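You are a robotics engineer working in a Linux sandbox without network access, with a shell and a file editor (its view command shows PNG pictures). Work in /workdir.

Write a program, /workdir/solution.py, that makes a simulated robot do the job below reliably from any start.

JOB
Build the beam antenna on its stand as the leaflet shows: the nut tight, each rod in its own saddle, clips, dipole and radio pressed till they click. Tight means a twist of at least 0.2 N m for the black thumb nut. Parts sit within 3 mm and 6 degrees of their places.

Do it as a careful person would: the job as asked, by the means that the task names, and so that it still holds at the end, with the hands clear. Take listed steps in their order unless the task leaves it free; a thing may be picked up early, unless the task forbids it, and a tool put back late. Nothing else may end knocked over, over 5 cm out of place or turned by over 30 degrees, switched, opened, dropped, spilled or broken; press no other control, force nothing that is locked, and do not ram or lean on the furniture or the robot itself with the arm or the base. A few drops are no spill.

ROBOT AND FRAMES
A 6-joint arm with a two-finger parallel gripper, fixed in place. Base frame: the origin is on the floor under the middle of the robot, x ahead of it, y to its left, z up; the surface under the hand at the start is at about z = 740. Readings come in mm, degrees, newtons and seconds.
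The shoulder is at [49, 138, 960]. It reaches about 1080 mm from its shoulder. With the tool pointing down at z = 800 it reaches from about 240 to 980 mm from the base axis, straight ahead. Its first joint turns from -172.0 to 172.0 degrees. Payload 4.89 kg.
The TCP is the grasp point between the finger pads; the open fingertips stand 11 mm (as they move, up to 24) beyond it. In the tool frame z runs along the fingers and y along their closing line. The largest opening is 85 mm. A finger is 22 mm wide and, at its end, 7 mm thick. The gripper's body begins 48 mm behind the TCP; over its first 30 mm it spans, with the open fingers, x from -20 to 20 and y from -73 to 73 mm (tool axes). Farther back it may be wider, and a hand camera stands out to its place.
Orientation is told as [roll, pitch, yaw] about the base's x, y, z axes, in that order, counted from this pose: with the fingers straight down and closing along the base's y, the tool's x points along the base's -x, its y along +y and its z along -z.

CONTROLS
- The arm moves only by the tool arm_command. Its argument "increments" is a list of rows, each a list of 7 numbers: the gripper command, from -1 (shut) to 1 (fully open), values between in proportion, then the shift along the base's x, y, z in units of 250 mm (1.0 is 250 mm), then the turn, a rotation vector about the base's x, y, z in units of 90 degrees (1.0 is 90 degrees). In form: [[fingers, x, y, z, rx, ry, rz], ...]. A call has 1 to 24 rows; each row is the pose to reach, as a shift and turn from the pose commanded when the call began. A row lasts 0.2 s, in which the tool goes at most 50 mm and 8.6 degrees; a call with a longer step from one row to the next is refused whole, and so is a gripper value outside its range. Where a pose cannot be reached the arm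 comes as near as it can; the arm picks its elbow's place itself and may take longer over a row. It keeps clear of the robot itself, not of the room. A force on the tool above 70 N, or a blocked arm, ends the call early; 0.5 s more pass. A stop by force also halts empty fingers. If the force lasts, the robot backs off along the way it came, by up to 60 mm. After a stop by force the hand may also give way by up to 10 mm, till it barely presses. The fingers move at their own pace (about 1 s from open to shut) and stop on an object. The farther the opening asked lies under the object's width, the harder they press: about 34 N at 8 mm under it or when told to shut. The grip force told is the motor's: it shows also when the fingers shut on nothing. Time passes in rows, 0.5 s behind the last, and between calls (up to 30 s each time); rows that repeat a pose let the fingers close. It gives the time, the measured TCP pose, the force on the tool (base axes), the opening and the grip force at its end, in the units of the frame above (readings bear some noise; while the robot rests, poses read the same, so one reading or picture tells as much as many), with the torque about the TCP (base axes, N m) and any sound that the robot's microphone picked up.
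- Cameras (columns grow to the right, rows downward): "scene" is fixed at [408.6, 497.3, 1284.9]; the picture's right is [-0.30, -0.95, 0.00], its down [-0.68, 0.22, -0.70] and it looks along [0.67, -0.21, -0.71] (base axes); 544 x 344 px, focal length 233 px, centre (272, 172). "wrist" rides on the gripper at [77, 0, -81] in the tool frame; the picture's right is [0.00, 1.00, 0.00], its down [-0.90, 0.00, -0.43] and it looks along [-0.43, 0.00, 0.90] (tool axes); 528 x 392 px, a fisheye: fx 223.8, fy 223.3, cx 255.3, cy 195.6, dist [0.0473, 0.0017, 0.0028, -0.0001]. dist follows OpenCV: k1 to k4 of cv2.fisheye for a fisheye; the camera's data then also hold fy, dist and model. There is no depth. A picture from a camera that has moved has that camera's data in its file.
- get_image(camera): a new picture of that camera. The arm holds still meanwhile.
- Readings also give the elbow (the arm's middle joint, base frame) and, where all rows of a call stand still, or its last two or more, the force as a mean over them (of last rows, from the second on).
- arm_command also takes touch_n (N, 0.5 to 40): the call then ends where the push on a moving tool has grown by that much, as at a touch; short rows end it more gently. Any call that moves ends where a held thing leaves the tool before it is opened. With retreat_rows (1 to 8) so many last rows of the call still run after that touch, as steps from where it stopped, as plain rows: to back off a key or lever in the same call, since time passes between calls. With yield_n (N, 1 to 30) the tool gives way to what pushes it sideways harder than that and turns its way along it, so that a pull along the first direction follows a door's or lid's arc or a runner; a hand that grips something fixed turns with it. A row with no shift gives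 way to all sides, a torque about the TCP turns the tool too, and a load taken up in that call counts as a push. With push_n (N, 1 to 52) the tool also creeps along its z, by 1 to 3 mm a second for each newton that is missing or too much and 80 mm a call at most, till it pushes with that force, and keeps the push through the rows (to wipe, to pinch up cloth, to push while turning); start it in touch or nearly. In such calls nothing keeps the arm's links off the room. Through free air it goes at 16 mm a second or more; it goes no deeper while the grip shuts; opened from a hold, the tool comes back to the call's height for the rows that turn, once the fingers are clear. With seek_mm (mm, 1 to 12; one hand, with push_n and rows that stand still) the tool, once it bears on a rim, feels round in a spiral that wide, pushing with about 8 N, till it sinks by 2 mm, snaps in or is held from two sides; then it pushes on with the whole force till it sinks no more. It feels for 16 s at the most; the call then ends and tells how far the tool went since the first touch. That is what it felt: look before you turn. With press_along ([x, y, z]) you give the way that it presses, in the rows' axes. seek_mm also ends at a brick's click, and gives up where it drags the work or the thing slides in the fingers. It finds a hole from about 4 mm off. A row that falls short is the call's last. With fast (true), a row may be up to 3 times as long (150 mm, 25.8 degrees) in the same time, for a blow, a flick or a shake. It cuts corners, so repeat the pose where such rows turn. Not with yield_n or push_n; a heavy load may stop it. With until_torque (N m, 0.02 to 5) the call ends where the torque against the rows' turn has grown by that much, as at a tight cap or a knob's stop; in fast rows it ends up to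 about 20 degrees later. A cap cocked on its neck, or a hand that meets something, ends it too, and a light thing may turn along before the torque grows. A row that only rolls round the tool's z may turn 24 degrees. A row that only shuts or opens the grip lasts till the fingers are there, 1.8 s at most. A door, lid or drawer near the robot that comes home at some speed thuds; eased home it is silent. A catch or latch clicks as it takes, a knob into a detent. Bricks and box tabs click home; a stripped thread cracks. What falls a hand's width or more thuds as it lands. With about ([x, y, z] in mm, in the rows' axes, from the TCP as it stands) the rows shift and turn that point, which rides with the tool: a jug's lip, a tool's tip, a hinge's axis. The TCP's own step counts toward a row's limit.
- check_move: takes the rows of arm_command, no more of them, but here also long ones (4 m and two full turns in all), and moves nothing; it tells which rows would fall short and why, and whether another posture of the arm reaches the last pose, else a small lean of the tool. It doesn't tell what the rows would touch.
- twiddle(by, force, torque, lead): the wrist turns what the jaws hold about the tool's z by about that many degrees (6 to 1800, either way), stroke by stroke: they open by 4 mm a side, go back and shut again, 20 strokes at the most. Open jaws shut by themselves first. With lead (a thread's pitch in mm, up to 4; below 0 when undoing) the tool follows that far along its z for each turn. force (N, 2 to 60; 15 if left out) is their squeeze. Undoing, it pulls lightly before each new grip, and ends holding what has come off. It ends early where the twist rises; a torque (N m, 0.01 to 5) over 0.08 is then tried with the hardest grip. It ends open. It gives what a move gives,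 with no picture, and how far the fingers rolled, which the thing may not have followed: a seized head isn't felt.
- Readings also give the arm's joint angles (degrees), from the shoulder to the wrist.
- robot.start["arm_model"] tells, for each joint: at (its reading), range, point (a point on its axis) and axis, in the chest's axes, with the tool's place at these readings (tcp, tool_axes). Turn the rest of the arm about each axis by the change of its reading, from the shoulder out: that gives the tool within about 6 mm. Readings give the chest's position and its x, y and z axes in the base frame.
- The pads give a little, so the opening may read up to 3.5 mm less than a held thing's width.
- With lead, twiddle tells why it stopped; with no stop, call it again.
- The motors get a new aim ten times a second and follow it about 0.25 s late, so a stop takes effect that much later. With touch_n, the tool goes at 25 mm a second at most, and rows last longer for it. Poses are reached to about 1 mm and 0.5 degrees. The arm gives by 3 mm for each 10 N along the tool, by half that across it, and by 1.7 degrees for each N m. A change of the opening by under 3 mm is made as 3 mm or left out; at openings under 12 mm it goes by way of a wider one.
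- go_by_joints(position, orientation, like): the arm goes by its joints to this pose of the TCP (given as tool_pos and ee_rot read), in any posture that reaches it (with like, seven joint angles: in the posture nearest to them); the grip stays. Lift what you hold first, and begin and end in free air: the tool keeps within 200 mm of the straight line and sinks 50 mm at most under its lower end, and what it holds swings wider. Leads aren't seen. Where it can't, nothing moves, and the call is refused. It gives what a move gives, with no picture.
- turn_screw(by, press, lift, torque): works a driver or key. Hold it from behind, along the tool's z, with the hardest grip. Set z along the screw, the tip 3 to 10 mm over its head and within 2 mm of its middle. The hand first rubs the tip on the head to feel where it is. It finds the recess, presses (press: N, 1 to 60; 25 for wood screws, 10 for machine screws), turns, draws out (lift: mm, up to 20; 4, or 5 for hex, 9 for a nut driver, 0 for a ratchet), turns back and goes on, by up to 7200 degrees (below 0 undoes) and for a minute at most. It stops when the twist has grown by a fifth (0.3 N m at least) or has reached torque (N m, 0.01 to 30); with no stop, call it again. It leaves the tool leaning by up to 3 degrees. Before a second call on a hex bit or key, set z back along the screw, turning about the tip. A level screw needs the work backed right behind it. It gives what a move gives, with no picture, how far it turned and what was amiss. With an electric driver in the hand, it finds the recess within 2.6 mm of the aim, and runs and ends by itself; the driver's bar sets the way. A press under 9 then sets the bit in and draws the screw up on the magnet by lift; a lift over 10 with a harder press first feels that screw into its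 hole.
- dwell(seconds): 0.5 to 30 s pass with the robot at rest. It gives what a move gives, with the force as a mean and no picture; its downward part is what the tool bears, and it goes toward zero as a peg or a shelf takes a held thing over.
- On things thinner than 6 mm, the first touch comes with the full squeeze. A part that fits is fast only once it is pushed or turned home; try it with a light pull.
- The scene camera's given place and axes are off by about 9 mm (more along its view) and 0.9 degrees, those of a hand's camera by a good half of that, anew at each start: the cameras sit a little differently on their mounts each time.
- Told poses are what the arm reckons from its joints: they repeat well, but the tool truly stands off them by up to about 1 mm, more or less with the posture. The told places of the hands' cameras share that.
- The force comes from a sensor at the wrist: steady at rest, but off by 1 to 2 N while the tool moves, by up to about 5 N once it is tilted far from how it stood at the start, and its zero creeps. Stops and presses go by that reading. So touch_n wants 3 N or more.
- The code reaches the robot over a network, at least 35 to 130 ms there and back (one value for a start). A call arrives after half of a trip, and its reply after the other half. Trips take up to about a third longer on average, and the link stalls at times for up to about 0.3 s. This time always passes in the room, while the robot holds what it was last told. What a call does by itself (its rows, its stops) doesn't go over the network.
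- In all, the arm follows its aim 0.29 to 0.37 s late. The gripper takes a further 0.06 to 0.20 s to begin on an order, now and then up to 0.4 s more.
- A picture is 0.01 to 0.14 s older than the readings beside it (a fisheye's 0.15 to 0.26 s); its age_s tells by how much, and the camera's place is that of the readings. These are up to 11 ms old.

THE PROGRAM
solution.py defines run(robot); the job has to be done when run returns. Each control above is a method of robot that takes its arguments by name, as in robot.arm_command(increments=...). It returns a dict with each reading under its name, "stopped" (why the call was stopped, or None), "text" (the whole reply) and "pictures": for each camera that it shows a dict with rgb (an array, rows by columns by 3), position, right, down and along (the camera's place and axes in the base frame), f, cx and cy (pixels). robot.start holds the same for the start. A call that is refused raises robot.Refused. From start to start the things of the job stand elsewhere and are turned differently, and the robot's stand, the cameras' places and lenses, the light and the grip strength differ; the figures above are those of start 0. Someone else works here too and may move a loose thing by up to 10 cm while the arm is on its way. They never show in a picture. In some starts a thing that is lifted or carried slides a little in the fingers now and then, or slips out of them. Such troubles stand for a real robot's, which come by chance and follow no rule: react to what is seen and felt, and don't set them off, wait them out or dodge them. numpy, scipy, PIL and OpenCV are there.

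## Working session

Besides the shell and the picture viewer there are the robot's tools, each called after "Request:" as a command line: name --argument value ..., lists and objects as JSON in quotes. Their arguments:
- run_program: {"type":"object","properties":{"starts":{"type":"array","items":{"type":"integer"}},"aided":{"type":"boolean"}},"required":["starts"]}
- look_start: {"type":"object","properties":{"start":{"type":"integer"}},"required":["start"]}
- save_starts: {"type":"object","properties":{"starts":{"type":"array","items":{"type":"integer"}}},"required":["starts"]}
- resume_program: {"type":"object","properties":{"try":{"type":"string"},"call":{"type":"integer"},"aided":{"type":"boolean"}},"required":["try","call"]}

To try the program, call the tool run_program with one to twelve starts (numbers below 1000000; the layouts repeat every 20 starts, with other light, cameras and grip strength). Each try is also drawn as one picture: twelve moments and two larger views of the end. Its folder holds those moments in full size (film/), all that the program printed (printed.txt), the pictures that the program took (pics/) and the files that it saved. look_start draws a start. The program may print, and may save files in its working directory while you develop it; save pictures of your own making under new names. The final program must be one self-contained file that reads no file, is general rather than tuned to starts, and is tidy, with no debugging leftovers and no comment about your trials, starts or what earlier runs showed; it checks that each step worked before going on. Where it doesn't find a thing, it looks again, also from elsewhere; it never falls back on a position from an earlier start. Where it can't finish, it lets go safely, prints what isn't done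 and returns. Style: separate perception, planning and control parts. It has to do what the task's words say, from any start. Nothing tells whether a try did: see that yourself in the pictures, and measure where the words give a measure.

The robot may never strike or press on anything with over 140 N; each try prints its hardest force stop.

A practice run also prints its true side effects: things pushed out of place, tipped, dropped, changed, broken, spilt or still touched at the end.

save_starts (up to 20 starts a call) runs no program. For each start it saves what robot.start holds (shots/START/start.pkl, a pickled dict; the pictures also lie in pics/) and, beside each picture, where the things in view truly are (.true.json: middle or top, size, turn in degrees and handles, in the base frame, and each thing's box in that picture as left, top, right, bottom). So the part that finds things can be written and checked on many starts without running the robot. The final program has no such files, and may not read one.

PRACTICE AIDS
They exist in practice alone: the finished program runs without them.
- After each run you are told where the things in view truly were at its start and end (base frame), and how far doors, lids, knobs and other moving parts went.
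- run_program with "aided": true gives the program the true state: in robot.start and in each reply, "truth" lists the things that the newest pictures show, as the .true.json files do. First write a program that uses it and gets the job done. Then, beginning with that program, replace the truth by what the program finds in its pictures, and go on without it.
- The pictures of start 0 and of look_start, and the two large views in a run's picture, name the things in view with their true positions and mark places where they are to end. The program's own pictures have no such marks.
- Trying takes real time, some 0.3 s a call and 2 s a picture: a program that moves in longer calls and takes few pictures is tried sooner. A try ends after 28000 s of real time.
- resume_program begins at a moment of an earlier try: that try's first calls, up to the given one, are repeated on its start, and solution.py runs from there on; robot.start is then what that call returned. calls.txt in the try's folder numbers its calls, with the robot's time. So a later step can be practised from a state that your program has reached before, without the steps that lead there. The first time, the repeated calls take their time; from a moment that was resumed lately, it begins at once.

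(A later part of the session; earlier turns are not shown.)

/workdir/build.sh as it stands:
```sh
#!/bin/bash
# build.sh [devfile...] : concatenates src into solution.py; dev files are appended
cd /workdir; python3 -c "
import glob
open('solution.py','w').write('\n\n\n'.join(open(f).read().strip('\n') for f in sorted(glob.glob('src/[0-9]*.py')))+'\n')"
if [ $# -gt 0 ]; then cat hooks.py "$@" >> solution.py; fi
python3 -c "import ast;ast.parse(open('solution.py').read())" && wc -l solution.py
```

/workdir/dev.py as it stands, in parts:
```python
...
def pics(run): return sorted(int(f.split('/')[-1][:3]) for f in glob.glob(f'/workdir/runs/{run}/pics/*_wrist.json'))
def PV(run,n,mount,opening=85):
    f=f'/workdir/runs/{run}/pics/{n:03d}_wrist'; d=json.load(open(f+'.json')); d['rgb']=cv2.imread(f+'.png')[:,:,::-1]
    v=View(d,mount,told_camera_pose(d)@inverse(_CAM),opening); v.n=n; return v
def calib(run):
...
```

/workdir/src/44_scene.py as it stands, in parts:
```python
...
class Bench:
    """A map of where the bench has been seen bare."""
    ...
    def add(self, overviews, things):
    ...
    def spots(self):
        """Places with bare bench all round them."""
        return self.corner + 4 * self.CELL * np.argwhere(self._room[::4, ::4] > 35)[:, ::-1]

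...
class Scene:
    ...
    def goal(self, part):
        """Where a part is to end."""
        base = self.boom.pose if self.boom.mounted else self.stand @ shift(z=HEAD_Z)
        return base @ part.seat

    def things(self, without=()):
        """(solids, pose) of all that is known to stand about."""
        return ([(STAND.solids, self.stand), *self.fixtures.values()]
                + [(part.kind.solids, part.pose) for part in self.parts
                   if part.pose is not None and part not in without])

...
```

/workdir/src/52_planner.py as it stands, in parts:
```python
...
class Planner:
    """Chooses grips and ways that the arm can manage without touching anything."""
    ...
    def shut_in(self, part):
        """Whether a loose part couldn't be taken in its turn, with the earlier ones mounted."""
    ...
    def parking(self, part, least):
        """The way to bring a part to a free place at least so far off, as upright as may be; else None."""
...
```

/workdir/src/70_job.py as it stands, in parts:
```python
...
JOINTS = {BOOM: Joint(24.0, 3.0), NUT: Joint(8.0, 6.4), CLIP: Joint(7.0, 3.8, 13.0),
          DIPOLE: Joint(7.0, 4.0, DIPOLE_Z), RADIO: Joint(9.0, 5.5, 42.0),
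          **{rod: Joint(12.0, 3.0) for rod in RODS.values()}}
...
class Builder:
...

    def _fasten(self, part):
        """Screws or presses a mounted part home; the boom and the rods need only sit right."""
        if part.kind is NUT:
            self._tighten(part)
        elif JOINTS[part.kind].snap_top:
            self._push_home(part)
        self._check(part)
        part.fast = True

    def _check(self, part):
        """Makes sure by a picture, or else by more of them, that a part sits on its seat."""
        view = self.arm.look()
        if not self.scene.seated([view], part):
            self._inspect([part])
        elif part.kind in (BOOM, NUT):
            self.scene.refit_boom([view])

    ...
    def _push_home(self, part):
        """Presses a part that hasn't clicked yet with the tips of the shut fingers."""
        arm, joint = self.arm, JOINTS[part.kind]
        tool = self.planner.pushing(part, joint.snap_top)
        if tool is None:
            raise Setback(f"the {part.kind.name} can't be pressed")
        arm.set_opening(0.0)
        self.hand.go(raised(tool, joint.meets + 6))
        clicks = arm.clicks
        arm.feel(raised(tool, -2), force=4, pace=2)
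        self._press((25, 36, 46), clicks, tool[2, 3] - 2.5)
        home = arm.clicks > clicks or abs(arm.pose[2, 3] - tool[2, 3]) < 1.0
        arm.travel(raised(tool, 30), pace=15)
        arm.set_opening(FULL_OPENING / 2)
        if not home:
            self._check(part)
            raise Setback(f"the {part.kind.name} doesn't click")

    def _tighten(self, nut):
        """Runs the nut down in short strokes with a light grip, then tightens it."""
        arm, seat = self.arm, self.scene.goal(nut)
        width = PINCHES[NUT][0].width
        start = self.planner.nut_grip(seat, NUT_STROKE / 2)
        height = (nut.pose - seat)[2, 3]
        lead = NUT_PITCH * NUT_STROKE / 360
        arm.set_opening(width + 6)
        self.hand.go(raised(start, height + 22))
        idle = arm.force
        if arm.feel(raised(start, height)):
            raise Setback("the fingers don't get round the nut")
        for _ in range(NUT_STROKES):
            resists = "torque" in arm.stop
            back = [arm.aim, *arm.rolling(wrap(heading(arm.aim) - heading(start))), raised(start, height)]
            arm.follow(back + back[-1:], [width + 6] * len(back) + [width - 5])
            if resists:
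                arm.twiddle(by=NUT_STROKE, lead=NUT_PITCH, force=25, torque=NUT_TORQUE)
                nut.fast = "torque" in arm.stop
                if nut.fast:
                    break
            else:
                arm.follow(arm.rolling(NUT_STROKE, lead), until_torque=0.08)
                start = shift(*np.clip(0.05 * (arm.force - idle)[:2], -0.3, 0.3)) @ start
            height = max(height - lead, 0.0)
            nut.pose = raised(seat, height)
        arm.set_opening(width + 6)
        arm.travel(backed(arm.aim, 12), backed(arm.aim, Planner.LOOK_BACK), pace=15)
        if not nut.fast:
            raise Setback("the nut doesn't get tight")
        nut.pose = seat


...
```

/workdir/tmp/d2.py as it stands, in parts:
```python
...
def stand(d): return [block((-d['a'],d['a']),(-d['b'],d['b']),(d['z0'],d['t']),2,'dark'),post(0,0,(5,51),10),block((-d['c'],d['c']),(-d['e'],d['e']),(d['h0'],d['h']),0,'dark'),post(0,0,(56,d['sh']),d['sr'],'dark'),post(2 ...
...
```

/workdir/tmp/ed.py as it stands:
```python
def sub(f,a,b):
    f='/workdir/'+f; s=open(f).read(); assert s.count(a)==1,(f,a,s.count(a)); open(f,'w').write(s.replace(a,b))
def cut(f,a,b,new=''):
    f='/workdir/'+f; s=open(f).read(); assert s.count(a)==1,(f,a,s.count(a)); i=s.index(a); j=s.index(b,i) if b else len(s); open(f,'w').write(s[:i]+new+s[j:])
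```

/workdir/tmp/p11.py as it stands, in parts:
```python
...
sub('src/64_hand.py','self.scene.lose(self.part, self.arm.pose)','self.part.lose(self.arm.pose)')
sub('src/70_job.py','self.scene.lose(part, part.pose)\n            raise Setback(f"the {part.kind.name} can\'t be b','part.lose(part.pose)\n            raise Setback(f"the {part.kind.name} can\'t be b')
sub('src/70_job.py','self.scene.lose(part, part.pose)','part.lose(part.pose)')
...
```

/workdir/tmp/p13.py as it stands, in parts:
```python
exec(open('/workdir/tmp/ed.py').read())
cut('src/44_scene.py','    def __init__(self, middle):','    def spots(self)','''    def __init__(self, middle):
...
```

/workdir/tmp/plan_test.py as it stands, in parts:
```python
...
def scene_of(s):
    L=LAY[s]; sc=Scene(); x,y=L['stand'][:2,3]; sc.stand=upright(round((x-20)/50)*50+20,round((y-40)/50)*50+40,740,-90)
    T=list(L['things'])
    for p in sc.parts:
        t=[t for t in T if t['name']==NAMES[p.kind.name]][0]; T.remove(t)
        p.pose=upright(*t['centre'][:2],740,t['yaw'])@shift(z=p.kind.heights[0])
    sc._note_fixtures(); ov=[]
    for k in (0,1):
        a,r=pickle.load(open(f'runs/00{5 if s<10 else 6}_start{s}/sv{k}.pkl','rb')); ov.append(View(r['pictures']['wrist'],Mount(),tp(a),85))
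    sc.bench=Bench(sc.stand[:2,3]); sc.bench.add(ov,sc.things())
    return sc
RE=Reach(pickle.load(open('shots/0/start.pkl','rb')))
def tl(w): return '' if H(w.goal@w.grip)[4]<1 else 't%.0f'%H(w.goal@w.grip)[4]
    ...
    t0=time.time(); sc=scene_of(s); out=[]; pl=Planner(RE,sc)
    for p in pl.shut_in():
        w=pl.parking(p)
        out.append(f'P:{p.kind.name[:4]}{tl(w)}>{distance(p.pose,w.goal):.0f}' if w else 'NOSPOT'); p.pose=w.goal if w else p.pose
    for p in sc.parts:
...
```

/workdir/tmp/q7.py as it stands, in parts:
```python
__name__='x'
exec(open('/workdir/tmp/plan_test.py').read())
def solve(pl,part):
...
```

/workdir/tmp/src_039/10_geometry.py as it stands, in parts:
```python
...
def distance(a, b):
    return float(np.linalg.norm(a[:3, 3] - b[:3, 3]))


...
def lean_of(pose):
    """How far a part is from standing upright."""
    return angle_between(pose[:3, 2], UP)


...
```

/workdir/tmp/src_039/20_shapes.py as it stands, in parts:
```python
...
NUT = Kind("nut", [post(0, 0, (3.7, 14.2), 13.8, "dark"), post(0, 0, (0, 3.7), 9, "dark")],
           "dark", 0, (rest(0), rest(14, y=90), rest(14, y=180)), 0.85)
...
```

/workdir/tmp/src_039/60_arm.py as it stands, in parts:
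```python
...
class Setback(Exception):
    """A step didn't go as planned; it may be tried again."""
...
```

```bash
cd /workdir && python3 - <<'E'
exec(open('tmp/ed.py').read())
cut('src/70_job.py','    def _fasten(self, part):','    def _check(self','''    def _fasten(self, part):
        """Screws or presses a mounted part home; the boom and the rods need only sit right."""
        if part.kind is NUT:
            home = self._tighten(part)
        else:
            home = not JOINTS[part.kind].snap_top or self._push_home(part)
        self._check(part)
        if not home:
            raise Setback(f"the {part.kind.name} doesn't go home")
        part.fast = True

''')
sub('src/70_job.py','''        if not home:
            self._check(part)
            raise Setback(f"the {part.kind.name} doesn't click")
''','''        return home
''')
sub('src/70_job.py','''"""Presses a part that hasn't clicked yet with the tips of the shut fingers."""''','''"""Presses a part that hasn't clicked yet with the tips of the shut fingers; tells whether it is home."""''')
sub('src/70_job.py','''"""Runs the nut down in short strokes with a light grip, then tightens it."""''','''"""Runs the nut down in short strokes with a light grip, then tightens it; tells whether it is tight."""''')
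sub('src/70_job.py','''        idle = arm.force
''','''        idle, tight = arm.force, False
''')
sub('src/70_job.py','''                nut.fast = "torque" in arm.stop
                if nut.fast:
                    break
''','''                tight = "torque" in arm.stop
                if tight:
                    nut.pose = seat
                    break
''')
sub('src/70_job.py','''        if not nut.fast:
            raise Setback("the nut doesn't get tight")
        nut.pose = seat
''','''        return tight
''')
s=open('tmp/plan_test.py').read()
s=s.replace("for p in pl.shut_in():\n        w=pl.parking(p)","for p in sc.parts:\n        if not pl.shut_in(p): continue\n        w=pl.parking(p,0)").replace("{distance(p.pose,w.goal):.0f}'","{distance(p.pose,w.goal):.0f}L{lean_of(w.goal):.0f}'")
open('tmp/plan_test.py','w').write(s)
E
./build.sh; sed -n '/def _mount/,/def _check/p' src/70_job.py; (OMP_NUM_THREADS=1 python3 tmp/plan_test.py 0 1 2 3 4 5 6 7 8 9 > tmp/o1.txt 2>&1 & OMP_NUM_THREADS=1 python3 tmp/plan_test.py 10 11 12 13 14 15 16 17 18 19 > tmp/o2.txt 2>&1; wait); cat tmp/o1.txt tmp/o2.txt
```

```text
2254 solution.py
    def _mount(self, part):
        """Brings a part to its seat and, if it is one that clicks, presses it home."""
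        hand, joint = self.hand, JOINTS[part.kind]
        way = self._way_to_seat(part)
        if way is None:
            part.lose(part.pose)
            raise Setback(f"the {part.kind.name} can't be brought to its seat")
        hand.pick(part, way)
        clicks = self.arm.clicks
        if not any(self._lower(way.goal, joint) for _ in range(3)):
            raise Setback(f"the {part.kind.name} doesn't go on to its seat")
        rests = way.goal
        if part.kind is NUT:
            rests = raised(way.goal, hand.gap(way.goal))
            self.arm.press(4, rows=4)
            self.arm.follow(self.arm.rolling(NUT_STROKE), until_torque=0.1)
        elif joint.snap_top:
            self._press((18, 25, 31), clicks, self.arm.pose[2, 3] - hand.gap(way.goal) - 2.5)
        part.mounted = True
        hand.let_go(rests)
        self._check(part)
        part.fast = self.arm.clicks > clicks if joint.snap_top else part.kind is not NUT

    def _fasten(self, part):
        """Screws or presses a mounted part home; the boom and the rods need only sit right."""
        if part.kind is NUT:
            home = self._tighten(part)
        else:
            home = not JOINTS[part.kind].snap_top or self._push_home(part)
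        self._check(part)
        if not home:
            raise Setback(f"the {part.kind.name} doesn't go home")
        part.fast = True

    def _check(self, part):
0 P:clip>171L0 P:dipo>195L0 bo nu re ye gr bl pu cl cl cl* cl* cl* di ra 3s
1 P:clip>103L0 P:clip>157L0 P:clip>124L0 P:clip>176L0 bo nu re ye gr bl pu cl* cl cl cl* cl di ra 3s
2 P:yell>216L0 P:clip>78L0 P:dipo>205L0 bo* nu re ye gr bl pu cl* cl* cl* cl* cl di ra 3s
3 P:clip>235L0 P:clip>235L0 P:clip>279L0 P:clip>262L0 bo nu re ye gr bl pu cl cl cl cl cl di ra 3s
4 P:nut>80L0 P:yell>218L0 P:blue>218L0 P:purp>183L0 P:clip>267L0 P:clip>313L0 bo nu re ye gr bl pu cl* cl cl cl* cl* di ra 5s
5 P:clip>146L0 P:clip>65L0 P:clip>61L0 P:dipo>165L0 bo nu re ye gr bl pu cl cl* cl* cl cl di ra 3s
6 P:clip>58L0 P:clip>79L0 P:clip>61L0 P:clip>55L0 bo nu re ye gr bl pu cl* cl cl* cl cl di ra 3s
7 P:clip>65L0 P:clip>69L0 P:clip>148L0 P:clip>97L0 P:dipo>165L0 bo nu re ye gr bl pu cl* cl cl cl* cl di ra 3s
8 P:yell>208L0 P:blue>232L0 P:clip>100L0 P:clip>61L0 P:clip>168L0 bo nu re ye gr bl pu cl cl* cl* cl* cl* di ra 3s
9 P:nut>127L0 P:yell>252L0 P:clip>82L0 P:clip>75L0 bot15 nu ret15 ye gr bl pu clt15 cl cl cl* cl* di ra 3s
10 P:nut>85L0 P:clip>108L0 P:clip>307L0 P:clip>287L0 P:clip>286L0 P:dipo>207L0 bot15 nu re ye gr bl pu cl* cl cl cl cl* di ra 4s
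11 P:nut>101L0 P:clip>103L0 P:clip>70L0 P:clip>72L0 P:clip>79L0 P:clip>74L0 bo nu re ye gr bl pu cl cl* cl cl cl* di ra 4s
12 P:nut>121L0 P:clip>59L0 P:clip>204L0 P:clip>54L0 bo nu re ye gr bl pu cl* cl cl cl* cl di ra 3s
13 P:clip>369L0 P:clip>199L0 P:clip>315L0 bo nu re ye gr bl pu cl* cl cl* cl cl* di ra 3s
14 P:yell>205L0 P:clip>92L0 P:clip>93L0 bo nu re ye gr bl pu cl cl cl cl* cl* di ra 3s
15 P:clip>103L0 P:clip>162L0 P:clip>85L0 bo nu re ye gr bl pu cl cl cl cl cl* di ra 3s
16 P:clip>193L0 P:clip>66L0 P:clip>145L0 bo nu re ye gr bl pu cl cl* cl cl cl* di ra 2s
17 P:clip>85L0 P:clip>117L0 P:clip>155L0 bo nu re ye gr bl pu cl* cl cl cl* cl* di ra 3s
18 P:clip>202L0 P:clip>252L0 bo nu re ye gr bl pu cl cl cl cl* cl* di ra 2s
19 P:clip>113L0 P:clip>125L0 P:dipo>123L0 bo nu re ye gr bl pu cl cl* cl cl cl* di ra 2s
```

```bash
cd /workdir && cat > tmp/z3.py <<'E'
__name__='x'
exec(open('/workdir/tmp/plan_test.py').read())
if len(sys.argv)>2: exec(open(sys.argv[2]).read())
for run in sorted(glob.glob('runs/'+sys.argv[1]+'*')):
    run=run.split('/')[1]; s=int(run.split('start')[1])%20
    sc=scene_of(s); m,st=calib(run); ov=[PV(run,n,m) for n in pics(run)[1:5]]
    sc.bench=Bench(sc.stand[:2,3]); sc.bench.add(ov,sc.things()); pl=Planner(RE,sc); out=[]
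    for p in sc.parts:
        if not pl.shut_in(p): continue
        w=pl.parking(p,0)
        out.append(f'{p.kind.name[:4]}{tl(w)}>{w.goal[0,3]:.0f},{w.goal[1,3]:.0f}L{lean_of(w.goal):.0f}' if w else 'NOSPOT'); p.pose=w.goal if w else p.pose
    print(run,len(sc.bench.spots()),*out,flush=True)
E
python3 tmp/z3.py 039_start309 tmp/src_039/52_planner.py; python3 tmp/z3.py 039
```

```text
039_start309 696 nut>838,236L0 yell>854,172L0 clip>646,620L0 clip>614,332L0
039_start300 978 clip>530,394L0 dipo>754,122L0
039_start301 895 clip>496,604L0 clip>480,444L0 clip>464,380L0 clip>512,332L0
039_start302 910 yell>642,60L0 clip>530,332L0 dipo>866,156L0
039_start303 771 clip>496,454L0 clip>800,454L0 clip>480,230L0 clip>496,166L0
039_start304 881 nut>786,458L0 yell>818,170L0 blue>594,74L0 purp>562,42L0 clip>546,266L0 clip>802,522L0
039_start305 957 clip>530,394L0 clip>530,330L0 clip>546,218L0 dipo>786,170L0
039_start306 989 clip>596,426L0 clip>596,490L0 clip>580,554L0 clip>612,266L0
039_start307 924 clip>530,328L0 clip>546,520L0 clip>562,264L0 clip>530,216L0 dipo>594,72L0
039_start308 956 yell>480,316L0 blue>528,156L0 clip>496,604L0 clip>480,124L0 clip>528,76L0
039_start309 696 nut>838,236L0 yell>854,172L0 clip>646,620L0 clip>614,332L0
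039_start310 780 nut>822,136L0 clip>630,456L0 clip>646,392L0 clip>662,184L0 clip>630,136L0 dipo>902,104L0
039_start311 872 nut>722,136L0 clip>786,520L0 clip>530,344L0 clip>530,264L0 clip>562,168L0 clip>658,120L0
```

```bash
cd /workdir && sed -i 's/^    for p in sc.parts:$/    if s==9: a,b=sc.parts[7],sc.parts[9]; a.pose,b.pose=b.pose,a.pose\n    for p in sc.parts:/' tmp/z3.py && python3 tmp/z3.py 039_start309 tmp/src_039/52_planner.py; python3 tmp/z3.py 039_start309
```

```text
039_start309 696 nut>838,236L0 yell>854,172L0 clip>614,332L0 clip>646,620L0
039_start309 696 nut>838,236L0 yell>854,172L0 clip>614,332L0 clip>646,620L0
```

```bash
cd /workdir && sed -i 's/^    if s==9: a,b.*/    if s==9: sc.parts[9].pose=upright(630,605,740,-107)/' tmp/z3.py && python3 tmp/z3.py 039_start309 tmp/src_039/52_planner.py; python3 tmp/z3.py 039_start309
```

```text
039_start309 696 nut>838,236L0 yell>854,172L0 clip>614,332L0
039_start309 696 nut>838,236L0 yell>854,172L0 clip>614,332L0
```

```bash
cd /workdir && ./build.sh tmp/none.py && cat tmp/drop.py
```

```text
2342 solution.py
# dev: lets each part fall once at a random time of its carry
_RNG=[None]; _DROP=dict(t=None,done=set(),now=0.0,share=1.0,first=0,span=(1.0,7.5))
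_note0=Arm._note
def _note1(s,reply): _note0(s,reply); _DROP['now']=reply['time']
Arm._note=_note1
_grasp0=Hand._grasp
def _grasp1(s,part,*a,**k):
    r=_grasp0(s,part,*a,**k); _DROP['t']=None; i=s.scene.parts.index(part)
    if r is None and part not in _DROP['done'] and i>=_DROP['first'] and _DROP.get('mounting') is part:
        _DROP['done'].add(part)
        if _RNG[0].random()<_DROP['share']: _DROP['t']=_DROP['now']+0.4+_RNG[0].uniform(*_DROP['span'])
    return r
Hand._grasp=_grasp1
_wrap(Builder,'_mount',lambda b,p:_DROP.update(mounting=p))
_follow0=Arm.follow
def _follow1(s,poses,openings=None,**o):
    h=_B[0].hand if _B[0] else None
    if _DROP['t'] and h and h.part and not openings and set(o)<={'touch_n'}:
        k=max(int((_DROP['t']-_DROP['now']-0.3)/0.2),0)
        if k<len(poses):
            _DROP['t']=None; shut=s.asked_opening; ps=(list(poses)+[poses[-1]]*3)[:k+3]
            if not _follow0(s,ps,[shut]*k+[h.width+8]*3,**o) and s.opening<h.width+2:
                _follow0(s,[s.aim],[shut]); s.stop='touch'; return False
            log('DROPPED',h.part.kind.name,H(s.pose))
            _follow0(s,[s.aim]*2,[h.width+8]*2); _follow0(s,[raised(s.aim,25)]*2); _follow0(s,[s.aim],[shut]); s.stop='the held thing left the tool'; s.aim=s.pose
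            return False
    return _follow0(s,poses,openings,**o)
Arm.follow=_follow1
def drop_build(b):
    _B[0]=b; _RNG[0]=np.random.default_rng(int(abs(b.arm.robot.start['pictures']['scene']['position'][0])*1000)+_DROP.get('seed',0)); fails={}
    while True:
        try:
            b.hand.empty(); b._work(); break
        except Setback as e:
            todo=[p for p in b.scene.parts if not p.fast]
            if not todo: break
            p=todo[0]; fails[p]=fails.get(p,0)+1
            if fails[p]>=_DROP.get('tries',3) and b.hand.part is None:
                log('GAVE UP',p.kind.name); print('gave up',p.kind.name)
                if p.kind in (BOOM,NUT): break
                if p.kind is DIPOLE: break
                if p.pose is not None: b.scene.fixtures[id(p)]=(p.kind.solids,p.pose)
                b.scene.parts.remove(p)
            if fails[p]>6: break
        except Exception:
            log('CRASH',_tb.format_exc()); print('crash'); break
    b._stand_clear(); print('dropped',len(_DROP['done']),'undone',[p.kind.name for p in b.scene.parts if not p.fast])
def run(robot):
    drop_build(Builder(robot))
```

Request:
run_program --starts '[309,300,307]' --aided true

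```text
start 309: the program ran to its end; ended at 740 s after 376 calls; force stops 0; side effects: none; picture: runs/044_start309/film.png
truly, at the start (base frame, mm): antenna boom middle [876.0, 434.0, 755.0], turned -82.0 degrees; red antenna rod middle [717.0, 181.0, 759.0], turned -79.0 degrees; yellow antenna rod middle [695.0, 287.0, 759.0], turned -79.0 degrees; green antenna rod middle [724.0, 146.0, 759.0], turned -79.0 degrees; blue antenna rod middle [702.0, 252.0, 759.0], turned -79.0 degrees; purple antenna rod middle [710.0, 216.0, 759.0], turned -79.0 degrees; black thumb nut middle [779.0, 349.0, 747.0], turned -157.0 degrees; orange rod clip middle [708.0, 551.0, 747.0], turned -96.0 degrees; orange rod clip middle [649.0, 543.0, 747.0], turned -94.0 degrees; orange rod clip middle [696.0, 368.0, 747.0], turned -107.0 degrees; orange rod clip middle [617.0, 480.0, 747.0], turned -92.0 degrees; orange rod clip middle [657.0, 393.0, 747.0], turned -94.0 degrees; white dipole block middle [801.0, 14.0, 750.0], turned 151.0 degrees; teal link radio middle [919.0, 91.0, 773.0], turned -79.0 degrees
truly, at the end (base frame, mm): antenna boom middle [770.0, 441.0, 809.0], turned -90.0 degrees; red antenna rod middle [769.0, 591.0, 814.0], turned -90.0 degrees; yellow antenna rod middle [770.0, 481.0, 814.0], turned -90.0 degrees; green antenna rod middle [770.0, 399.0, 814.0], turned -90.0 degrees; blue antenna rod middle [771.0, 345.0, 814.0], turned -90.0 degrees; purple antenna rod middle [770.0, 291.0, 814.0], turned -89.0 degrees; black thumb nut middle [770.0, 440.0, 816.0], turned 54.0 degrees; orange rod clip middle [771.0, 291.0, 825.0], turned -90.0 degrees; orange rod clip middle [770.0, 399.0, 825.0], turned -89.0 degrees;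 orange rod clip middle [769.0, 591.0, 825.0], turned -89.0 degrees; orange rod clip middle [769.0, 481.0, 825.0], turned -90.0 degrees; orange rod clip middle [770.0, 345.0, 825.0], turned -90.0 degrees; white dipole block middle [769.0, 536.0, 822.0], turned 90.0 degrees; teal link radio middle [769.0, 536.0, 849.0], turned -49.0 degrees; rod rest middle [710.0, 217.0, 750.0], turned -79.0 degrees; plug stand middle [919.0, 91.0, 748.0], turned -79.0 degrees
Setback: the red rod slipped out.
The antenna is built.

start 300: the program ran to its end; ended at 636 s after 323 calls; force stops 0; side effects: none; picture: runs/044_start300/film.png
truly, at the start (base frame, mm): antenna boom middle [811.0, 306.0, 755.0], turned -81.0 degrees; red antenna rod middle [634.0, 73.0, 759.0], turned -52.0 degrees; yellow antenna rod middle [568.0, 158.0, 759.0], turned -52.0 degrees; green antenna rod middle [656.0, 44.0, 759.0], turned -52.0 degrees; blue antenna rod middle [590.0, 130.0, 759.0], turned -52.0 degrees; purple antenna rod middle [612.0, 101.0, 759.0], turned -52.0 degrees; black thumb nut middle [591.0, 401.0, 747.0], turned -23.0 degrees; orange rod clip middle [636.0, 565.0, 747.0], turned -112.0 degrees; orange rod clip middle [568.0, 477.0, 747.0], turned -70.0 degrees; orange rod clip middle [549.0, 534.0, 747.0], turned -68.0 degrees; orange rod clip middle [511.0, 463.0, 747.0], turned -73.0 degrees; orange rod clip middle [513.0, 277.0, 747.0], turned -92.0 degrees; white dipole block middle [676.0, 293.0, 750.0], turned 73.0 degrees; teal link radio middle [923.0, 115.0, 773.0], turned -123.0 degrees
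truly, at the end (base frame, mm): antenna boom middle [670.0, 390.0, 809.0], turned -90.0 degrees; red antenna rod middle [669.0, 540.0, 814.0], turned -90.0 degrees; yellow antenna rod middle [670.0, 430.0, 814.0], turned -90.0 degrees; green antenna rod middle [670.0, 348.0, 814.0], turned -89.0 degrees; blue antenna rod middle [670.0, 294.0, 814.0], turned -90.0 degrees; purple antenna rod middle [670.0, 240.0, 814.0], turned -90.0 degrees; black thumb nut middle [670.0, 390.0, 816.0], turned -136.0 degrees; orange rod clip middle [670.0, 294.0, 825.0], turned -90.0 degrees; orange rod clip middle [670.0, 430.0, 825.0], turned -90.0 degrees; orange rod clip middle [670.0, 348.0, 825.0], turned -90.0 degrees; orange rod clip middle [671.0, 240.0, 825.0], turned -89.0 degrees; orange rod clip middle [670.0, 540.0, 825.0], turned -90.0 degrees; white dipole block middle [670.0, 485.0, 822.0], turned 90.0 degrees; teal link radio middle [670.0, 485.0, 849.0], turned -90.0 degrees; rod rest middle [612.0, 101.0, 750.0], turned -52.0 degrees; leaflet middle [1007.0, 379.0, 873.0], turned -85.0 degrees
The antenna is built.

start 307: the program ran to its end; ended at 789 s after 396 calls; force stops 0; side effects: none; picture: runs/044_start307/film.png
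truly, at the start (base frame, mm): antenna boom middle [867.0, 369.0, 755.0], turned -90.0 degrees; red antenna rod middle [697.0, -16.0, 759.0], turned -108.0 degrees; yellow antenna rod middle [730.0, 87.0, 759.0], turned -108.0 degrees; green antenna rod middle [687.0, -50.0, 759.0], turned -108.0 degrees; blue antenna rod middle [719.0, 52.0, 759.0], turned -108.0 degrees; purple antenna rod middle [708.0, 18.0, 759.0], turned -108.0 degrees; black thumb nut middle [747.0, 154.0, 747.0], turned -15.0 degrees; orange rod clip middle [579.0, 367.0, 747.0], turned -105.0 degrees; orange rod clip middle [594.0, 477.0, 747.0], turned -53.0 degrees; orange rod clip middle [600.0, 426.0, 747.0], turned -93.0 degrees; orange rod clip middle [542.0, 438.0, 747.0], turned -65.0 degrees; orange rod clip middle [592.0, 317.0, 747.0], turned -71.0 degrees; white dipole block middle [667.0, 232.0, 750.0], turned 111.0 degrees; teal link radio middle [831.0, 1.0, 773.0], turned -56.0 degrees; rod rest middle [708.0, 18.0, 750.0], turned -108.0 degrees; plug stand middle [831.0, 1.0, 748.0], turned -56.0 degrees
truly, at the end (base frame, mm): antenna boom middle [670.0, 340.0, 809.0], turned -90.0 degrees; red antenna rod middle [670.0, 490.0, 814.0], turned -90.0 degrees; yellow antenna rod middle [671.0, 380.0, 814.0], turned -90.0 degrees; green antenna rod middle [670.0, 298.0, 814.0], turned -90.0 degrees; blue antenna rod middle [670.0, 244.0, 814.0], turned -90.0 degrees; purple antenna rod middle [671.0, 190.0, 814.0], turned -90.0 degrees; black thumb nut middle [670.0, 340.0, 816.0], turned -98.0 degrees; orange rod clip middle [670.0, 298.0, 825.0], turned -90.0 degrees; orange rod clip middle [670.0, 190.0, 825.0], turned 90.0 degrees; orange rod clip middle [670.0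, 244.0, 825.0], turned -90.0 degrees; orange rod clip middle [670.0, 490.0, 825.0], turned -90.0 degrees; orange rod clip middle [670.0, 380.0, 825.0], turned -90.0 degrees; white dipole block middle [670.0, 435.0, 822.0], turned 90.0 degrees; teal link radio middle [670.0, 435.0, 849.0], turned -27.0 degrees; rod rest middle [709.0, 20.0, 750.0], turned -108.0 degrees; plug stand middle [831.0, 1.0, 748.0], turned -56.0 degrees
Setback: the clip isn't between the fingers.
Setback: the clip isn't where it was seen.
Setback: the clip isn't where it was seen.
The antenna is built.
```

```bash
cd /workdir && ls && ls src tmp | head -100 && wc -l src/*.py solution.py && cat build.sh ev.sh lg.sh
```

```text
build.sh
dev.py
ev.sh
hooks.py
lg.sh
lib0.py
mont.py
pics
res.sh
runs
shots
show.sh
solution.py
src
start0
tmp
src:
00_head.py
10_geometry.py
20_shapes.py
30_camera.py
40_finder.py
42_calibrate.py
43_tumbled.py
44_scene.py
50_reach.py
51_grips.py
52_planner.py
60_arm.py
62_survey.py
64_hand.py
70_job.py

tmp:
A.txt
B.txt
C.txt
D.txt
E.txt
X.txt
_state.py
a.png
all.txt
b.png
bare.py
base.txt
cal0.npy
cal1.npy
cal2.npy
cams.py
casts.npy
d1.py
d2.py
d3.py
d4.py
d5.py
d6.py
drop.py
e1.py
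e2.py
e3.py
ed.py
final_028.py
final_035.py
final_039.py
hand_rake.py
held.pkl
lay.pkl
lay.py
leaf.py
leafplane.npy
m_scene0.png
m_scene1.png
m_wrist0.png
m_wrist1.png
mont.py
n.txt
none.py
nutcheck.py
o1
o1.txt
o2
o2.txt
p1.py
p1.txt
p10.py
p11.py
p12.py
p13.py
p2.py
p2.txt
p3.py
p4.py
p5.py
p6.py
p7.py
p8.py
p9.py
plan_test.py
planner_rake.py
plot.py
prof.py
q0.py
q1.py
q10.py
q11.py
q12.py
q13.py
q14.py
q2.py
q3.py
q4.py
q5.py
q6.py
q7.py
q8.py
    20 src/00_head.py
   214 src/10_geometry.py
   108 src/20_shapes.py
   255 src/30_camera.py
   158 src/40_finder.py
    50 src/42_calibrate.py
   177 src/43_tumbled.py
   233 src/44_scene.py
    90 src/50_reach.py
    82 src/51_grips.py
   260 src/52_planner.py
   106 src/60_arm.py
   109 src/62_survey.py
   142 src/64_hand.py
   249 src/70_job.py
  2342 solution.py
  4595 total
#!/bin/bash
# build.sh [devfile...] : concatenates src into solution.py; dev files are appended
cd /workdir; python3 -c "
import glob
open('solution.py','w').write('\n\n\n'.join(open(f).read().strip('\n') for f in sorted(glob.glob('src/[0-9]*.py')))+'\n')"
if [ $# -gt 0 ]; then cat hooks.py "$@" >> solution.py; fi
python3 -c "import ast;ast.parse(open('solution.py').read())" && wc -l solution.py
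#!/bin/bash
# ev.sh run [width] : events only
cat /workdir/runs/$1*/log.txt | grep -E "DROPPED|IDENT|SETBACK|GAVE|CRASH|PARK|DRAG|Error" | sed -E "s/; the commanded pose now.*//; s/ [0-9]+s\]/]/; s/array//g; s/ +/ /g; s/\[ /[/g; s/\.0\b//g; s/([0-9]\.[0-9])[0-9]+([], ])/\1\2/g; s/,//g" | cut -c1-${2:-200}
#!/bin/bash
# lg.sh run from to : compact log
cat /workdir/runs/$1*/log.txt | awk -v a=$2 -v b=$3 '{n=substr($1,2)+0; if(n>=a&&n<=b)print}' | grep -v STATE | sed -E "s/; the commanded pose now.*//; s/the force on the tool changed by as much as was asked/TOUCH/; s/arm_com//; s/ [0-9]+s\]/]/; s/ +/ /g; s/\[ /[/g; s/(0\.[0-9]{2})[0-9]+/\1/; s/'//g" | cut -c1-${4:-260}
```

```bash
cd /workdir && ./ev.sh 044_start307
```

```text
[20 v10] PARK clip [579.6 367.4 740.0 74.6 0. ]
[27 v11] SETBACK the clip isn't between the fingers
[32 v13] PARK clip [592.5 317.2 740.1 108.2 0. ]
[46 v15] PARK clip [600.7 426.9 740.1 86.9 0. ]
[59 v17] PARK clip [594.5 477.0 739.9 126.7 0. ]
[71 v19] PARK dipole [667.6 232.7 740.5 111.3 0. ]
[282 v50] SETBACK the clip isn't where it was seen
[287 v52] PARK clip [776.1 -607.3 739.9 96.8 0. ]
[293 v53] SETBACK the clip isn't where it was seen
```

```bash
cd /workdir && ./lg.sh 044_start307 10 34 220; echo ......; ./lg.sh 044_start307 275 305 220; ls runs/044_start307*/pics | head -120 | tr '\n' ' '
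```

```text
[11 v5] 5 [670.8 305.1 860.2 -90. 0.14] F [-0.2 -1. 1.2] T [0.13 -0.04 0. ] w 85.0 t 18.4
[13 v6] 15 [705.8 340.4 860.3 -0.1 0.32] F [-0.4 -1.3 0.5] T [0.17 -0.07 0.02] w 85.0 t 22.6
[15 v7] 15 [670.2 375.3 860.1 90. 0.22] F [-0.3 -0.9 0.7] T [0.14 -0.05 -0.01] w 85.0 t 26.8
[17 v8] 5 [590.9 376. 950.1 90. 0.14] F [-0.2 -1.3 1.4] T [0.2 -0.05 -0.01] w 85.0 t 29.1
[19 v9] 15 [705.3 230.5 969.5 0.1 0.14] F [-0.8 -0.5 0.5] T [0.05 -0.13 -0.01] w 85.0 t 33.3
[20 v10] calib [1. -1.71 -0.82 0.41 -0.16 -0.05] [670.43 340.65 740. -90.04 0. ]
[20 v10] found boom [867.45 368.89 740.05 -90.5 0. ]
[20 v10] found nut [747.43 154.42 739.95 0. 0. ]
[20 v10] found red rod [698.39 -16.07 759.45 72.26 0. ]
[20 v10] found yellow rod [730.88 87.04 759.73 72.22 0. ]
[20 v10] found green rod [687.14 -50.3 759.41 72.23 0. ]
[20 v10] found blue rod [720.16 52.65 759.64 72.17 0. ]
[20 v10] found purple rod [709.26 18.24 759.55 72.28 0. ]
[20 v10] found clip [579.6 367.44 740.07 74.65 0. ]
[20 v10] found clip [592.56 317.26 740.1 108.25 0. ]
[20 v10] found clip [777.7 -346.66 740. 113.65 0. ]
[20 v10] found clip [600.71 426.95 740.18 86.99 0. ]
[20 v10] found clip [594.59 477.05 739.98 126.77 0. ]
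[20 v10] found dipole [667.66 232.77 740.52 111.39 0. ]
[20 v10] found radio [831.91 0.54 757.18 0. 0. ]
[20 v10] PARK clip [579.6 367.44 740.07 74.65 0. ]
[20 v10] way (0, 0, 8) 0 open 32.0 back 50.0 [579.6 367.44 769.2 74.65 0. ] > [530.43 328.65 769.13 29.65 0. ]
[21 v10] 1 [705.2 230.6 969.9 0.1 0.14] F [-0.6 -1.2 0.4] T [0.15 -0.09 0. ] w 31.6 t 46.0
[22 v10] 19 [579.3 367.7 819.6 74.8 0. ] F [-0.4 -0.4 1.1] T [0.05 -0.07 0. ] w 31.6 t 50.5
[23 v11] refit True [579.56 367.56 740.03 -104.64 0. ] was [579.6 367.44 740.07 -105.35 0. ] 0.88/66
[24 v11] 14 {touch_n: 5.0} [579.4 367.4 768.8 75.3 0. ] F [0.4 -0.9 1.8] T [0.11 0.05 0.01] w 31.6 t 54.3
[25 v11] 1 [579.3 367.4 768.8 75.3 0. ] F [0.5 -0.9 1.7] T [0.12 0.06 0. ] w 5.1 t 55.9
[26 v11] 1 [579.3 367.4 768.8 75.3 0. ] F [0.4 -0.8 1.6] T [0.11 0.04 0.01] w 32.4 t 57.2
[27 v11] 6 [579.6 367.5 818.7 74.8 0.1] F [0.1 -1.1 0.3] T [0.15 0.02 0.01] w 32.4 t 59.2
[27 v11] SETBACK the clip isnt between the fingers
[27 v11] SURVEY
[28 v11] 20 [579.5 276.9 1050. 0. 0.22] F [0. 0.1 1.6] T [-0.02 -0.01 -0.01] w 32.4 t 63.9
[29 v11] 1 [579.5 277. 1050. 0. 0.22] F [0. 0.1 1.6] T [-0.02 0. -0.01] w 84.6 t 65.7
[31 v12] 9 [579.8 457.4 1049.6 0. 0.22] F [-1.1 -0.3 0.7] T [0.05 -0.17 0.02] w 84.6 t 68.4
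[32 v13] found clip [542.98 438.38 740.03 114.73 0. ]
[32 v13] PARK clip [592.56 317.26 740.1 108.25 0. ]
[32 v13] way (0, 0, 8) 0 open 32.0 back 50.0 [592.56 317.26 769.23 108.25 0. ] > [546.43 296.65 769.13 -26.75 0. ]
[33 v13] 1 [579.8 457.3 1049.6 0. 0.22] F [-1. -0.4 0.8] T [0.06 -0.17 0.01] w 32.0 t 71.2
[34 v13] 20 [591.9 316.9 950.9 108.1 0.14] F [0.3 -0.9 0.6] T [0.12 0.02 0. ] w 32.0 t 75.9
......
[275 v48] 6 [671.7 381.2 898.4 90.1 0.2] F [0.1 -0.5 0.9] T [0.06 0. 0. ] w 23.0 t 566.1
[276 v49] seated clip True [-0.01 0.09 0.02 -0. -0. 0.39] 1.00/53
[276 v49] MOUNT clip [777.7 -346.66 740. 113.65 0. ]
[276 v49] way (0, 0, 8) 0 open 32.0 back 50.0 [777.7 -346.66 769.13 -66.35 0. ] > [670.73 298.31 846.87 89.99 0. ]
[277 v49] 1 [671.7 381.2 898.4 90.1 0.2] F [0.4 -0.6 0.9] T [0.07 0.03 0. ] w 32.0 t 567.6
[278 v49] 20 [758.7 -220.3 898.1 -39.3 0.2] F [0.6 -0.2 1.2] T [-0.01 0.1 -0.01] w 32.0 t 572.3
[279 v49] 9 [777.8 -347. 818.7 -66.3 0.41] F [0.8 -1.2 1.3] T [0.17 0.1 0. ] w 32.0 t 574.9
[280 v50] refit False [777.7 -346.66 740. 113.65 0. ] was [777.7 -346.66 740. 113.65 0. ] 0.45/68
[281 v50] 1 [777.7 -347. 818.8 -66.3 0.41] F [0.8 -1.1 1.2] T [0.17 0.11 0. ] w 32.0 t 576.0
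[282 v50] 3 [777.8 -346.9 818.8 -66.3 0.1] F [0.8 -0.4 1.5] T [0.06 0.1 0. ] w 32.0 t 577.4
[282 v50] SETBACK the clip isnt where it was seen
[282 v50] SURVEY
[283 v50] 19 [777.6 -436.7 1050. -0.3 0.22] F [1. -0.3 1.5] T [0.06 0.12 -0.02] w 32.0 t 581.9
[284 v50] 1 [777.6 -436.7 1050. -0.3 0.22] F [1.3 -0.4 1.3] T [0.06 0.17 -0.01] w 85.0 t 583.7
[286 v51] 9 [777.1 -256.5 1049.7 -0.3 0.22] F [0.5 -0.4 1.2] T [0.06 0.06 -0.01] w 85.0 t 586.4
[287 v52] found clip [776.14 -607.3 739.99 96.84 0. ]
[287 v52] PARK clip [776.14 -607.3 739.99 96.84 0. ]
[287 v52] way (0, 0, 8) 0 open 32.0 back 50.0 [775.4 -601.14 771.14 -83.16 15. ] > [701.56 -355.52 771.15 -38.16 15. ]
[288 v52] 1 [777.1 -256.6 1049.7 -0.3 0.22] F [0.6 -0.5 1.1] T [0.07 0.06 0. ] w 32.0 t 589.1
[289 v52] 20 [771.9 -586.3 852.7 -83.2 15. ] F [0.2 0.6 0.7] T [-0.07 0.01 -0.03] w 32.0 t 593.9
[290 v52] 3 [773.8 -588.3 819.4 -83.2 15. ] F [0.9 -0.5 1.1] T [0.08 0.11 -0.04] w 32.0 t 595.2
[291 v53] refit False [776.14 -607.3 739.99 96.84 0. ] was [776.14 -607.3 739.99 96.84 0. ] 0.40/66
[292 v53] 1 [773.8 -588.3 819.5 -83.2 15. ] F [0.8 -0.6 1.2] T [0.1 0.1 -0.03] w 32.0 t 596.3
[293 v53] 3 [773.8 -588.3 819.5 -83.2 15. ] F [0.7 -0.6 0.9] T [0.1 0.08 -0.03] w 32.0 t 597.7
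[293 v53] SETBACK the clip isnt where it was seen
[293 v53] SURVEY
[294 v53] 20 [662.9 -595.5 1050.2 -0.1 0.2] F [0.7 -2. 1.5] T [0.31 0.08 -0.01] w 32.0 t 602.5
[295 v53] 2 [663. -595.5 1050. -0.1 0.2] F [0.8 -1.9 1.4] T [0.29 0.08 0. ] w 32.0 t 603.6
[296 v53] 1 [663. -595.5 1050. -0.1 0.2] F [0.8 -2.2 1.3] T [0.33 0.08 0. ] w 84.6 t 605.4
[298 v54] 7 [745.8 -497.2 1050.1 -0.1 0.2] F [0.1 -0.4 1.7] T [0.05 -0.01 0. ] w 84.6 t 607.7
[300 v55] 5 [739.1 -506.2 1049.7 -0.1 0.2] F [0.2 -0.5 1.1] T [0.05 0.03 -0.01] w 84.6 t 610.1
[302 v56] 17 [557.8 18.3 1050.3 0.4 0.28] F [1.3 -0.9 2. ] T [0.12 0.15 0.01] w 84.6 t 614.7
[304 v57] 13 [557.3 418.5 1050.1 -0.2 0.32] F [-0.2 -1.3 1.3] T [0.18 -0.07 -0.01] w 84.6 t 618.5
[305 v58] found clip [520.65 299.81 740.04 77.14 0. ]
[305 v58] MOUNT clip [520.65 299.81 740.04 77.14 0. ]
[305 v58] way (0, 0, 8) 0 open 32.0 back 50.0 [520.65 299.81 769.17 77.14 0. ] > [670.73 298.31 846.87 89.99 0. ]
000_scene.json 000_scene.png 000_wrist.json 000_wrist.png 002_wrist.json 002_wrist.png 005_wrist.json 005_wrist.png 007_wrist.json 007_wrist.png 010_wrist.json 010_wrist.png 012_wrist.json 012_wrist.png 015_wrist.json 015_wrist.png 017_wrist.json 017_wrist.png 020_wrist.json 020_wrist.png 022_wrist.json 022_wrist.png 025_wrist.json 025_wrist.png 029_wrist.json 029_wrist.png 038_wrist.json 038_wrist.png 040_wrist.json 040_wrist.png 046_wrist.json 046_wrist.png 054_wrist.json 054_wrist.png 064_wrist.json 064_wrist.png 070_wrist.json 070_wrist.png 079_wrist.json 079_wrist.png 086_wrist.json 086_wrist.png 094_wrist.json 094_wrist.png 100_wrist.json 100_wrist.png 110_wrist.json 110_wrist.png 116_wrist.json 116_wrist.png 123_wrist.json 123_wrist.png 126_wrist.json 126_wrist.png 132_wrist.json 132_wrist.png 140_wrist.json 140_wrist.png 213_wrist.json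 213_wrist.png 217_wrist.json 217_wrist.png 222_wrist.json 222_wrist.png 227_wrist.json 227_wrist.png 231_wrist.json 231_wrist.png 236_wrist.json 236_wrist.png 242_wrist.json 242_wrist.png 245_wrist.json 245_wrist.png 250_wrist.json 250_wrist.png 256_wrist.json 256_wrist.png 259_wrist.json 259_wrist.png 264_wrist.json 264_wrist.png 269_wrist.json 269_wrist.png 273_wrist.json 273_wrist.png 278_wrist.json 278_wrist.png 283_wrist.json 283_wrist.png 287_wrist.json 287_wrist.png 292_wrist.json 292_wrist.png 300_wrist.json 300_wrist.png 304_wrist.json 304_wrist.png 310_wrist.json 310_wrist.png 319_wrist.json 319_wrist.png 324_wrist.json 324_wrist.png 329_wrist.json 329_wrist.png 331_wrist.json 331_wrist.png 335_wrist.json 335_wrist.png 342_wrist.json 342_wrist.png 344_wrist.json 344_wrist.png 346_wrist.json 346_wrist.png 348_wrist.json 348_wrist.png 350_wrist.json 350_wrist.png 
```

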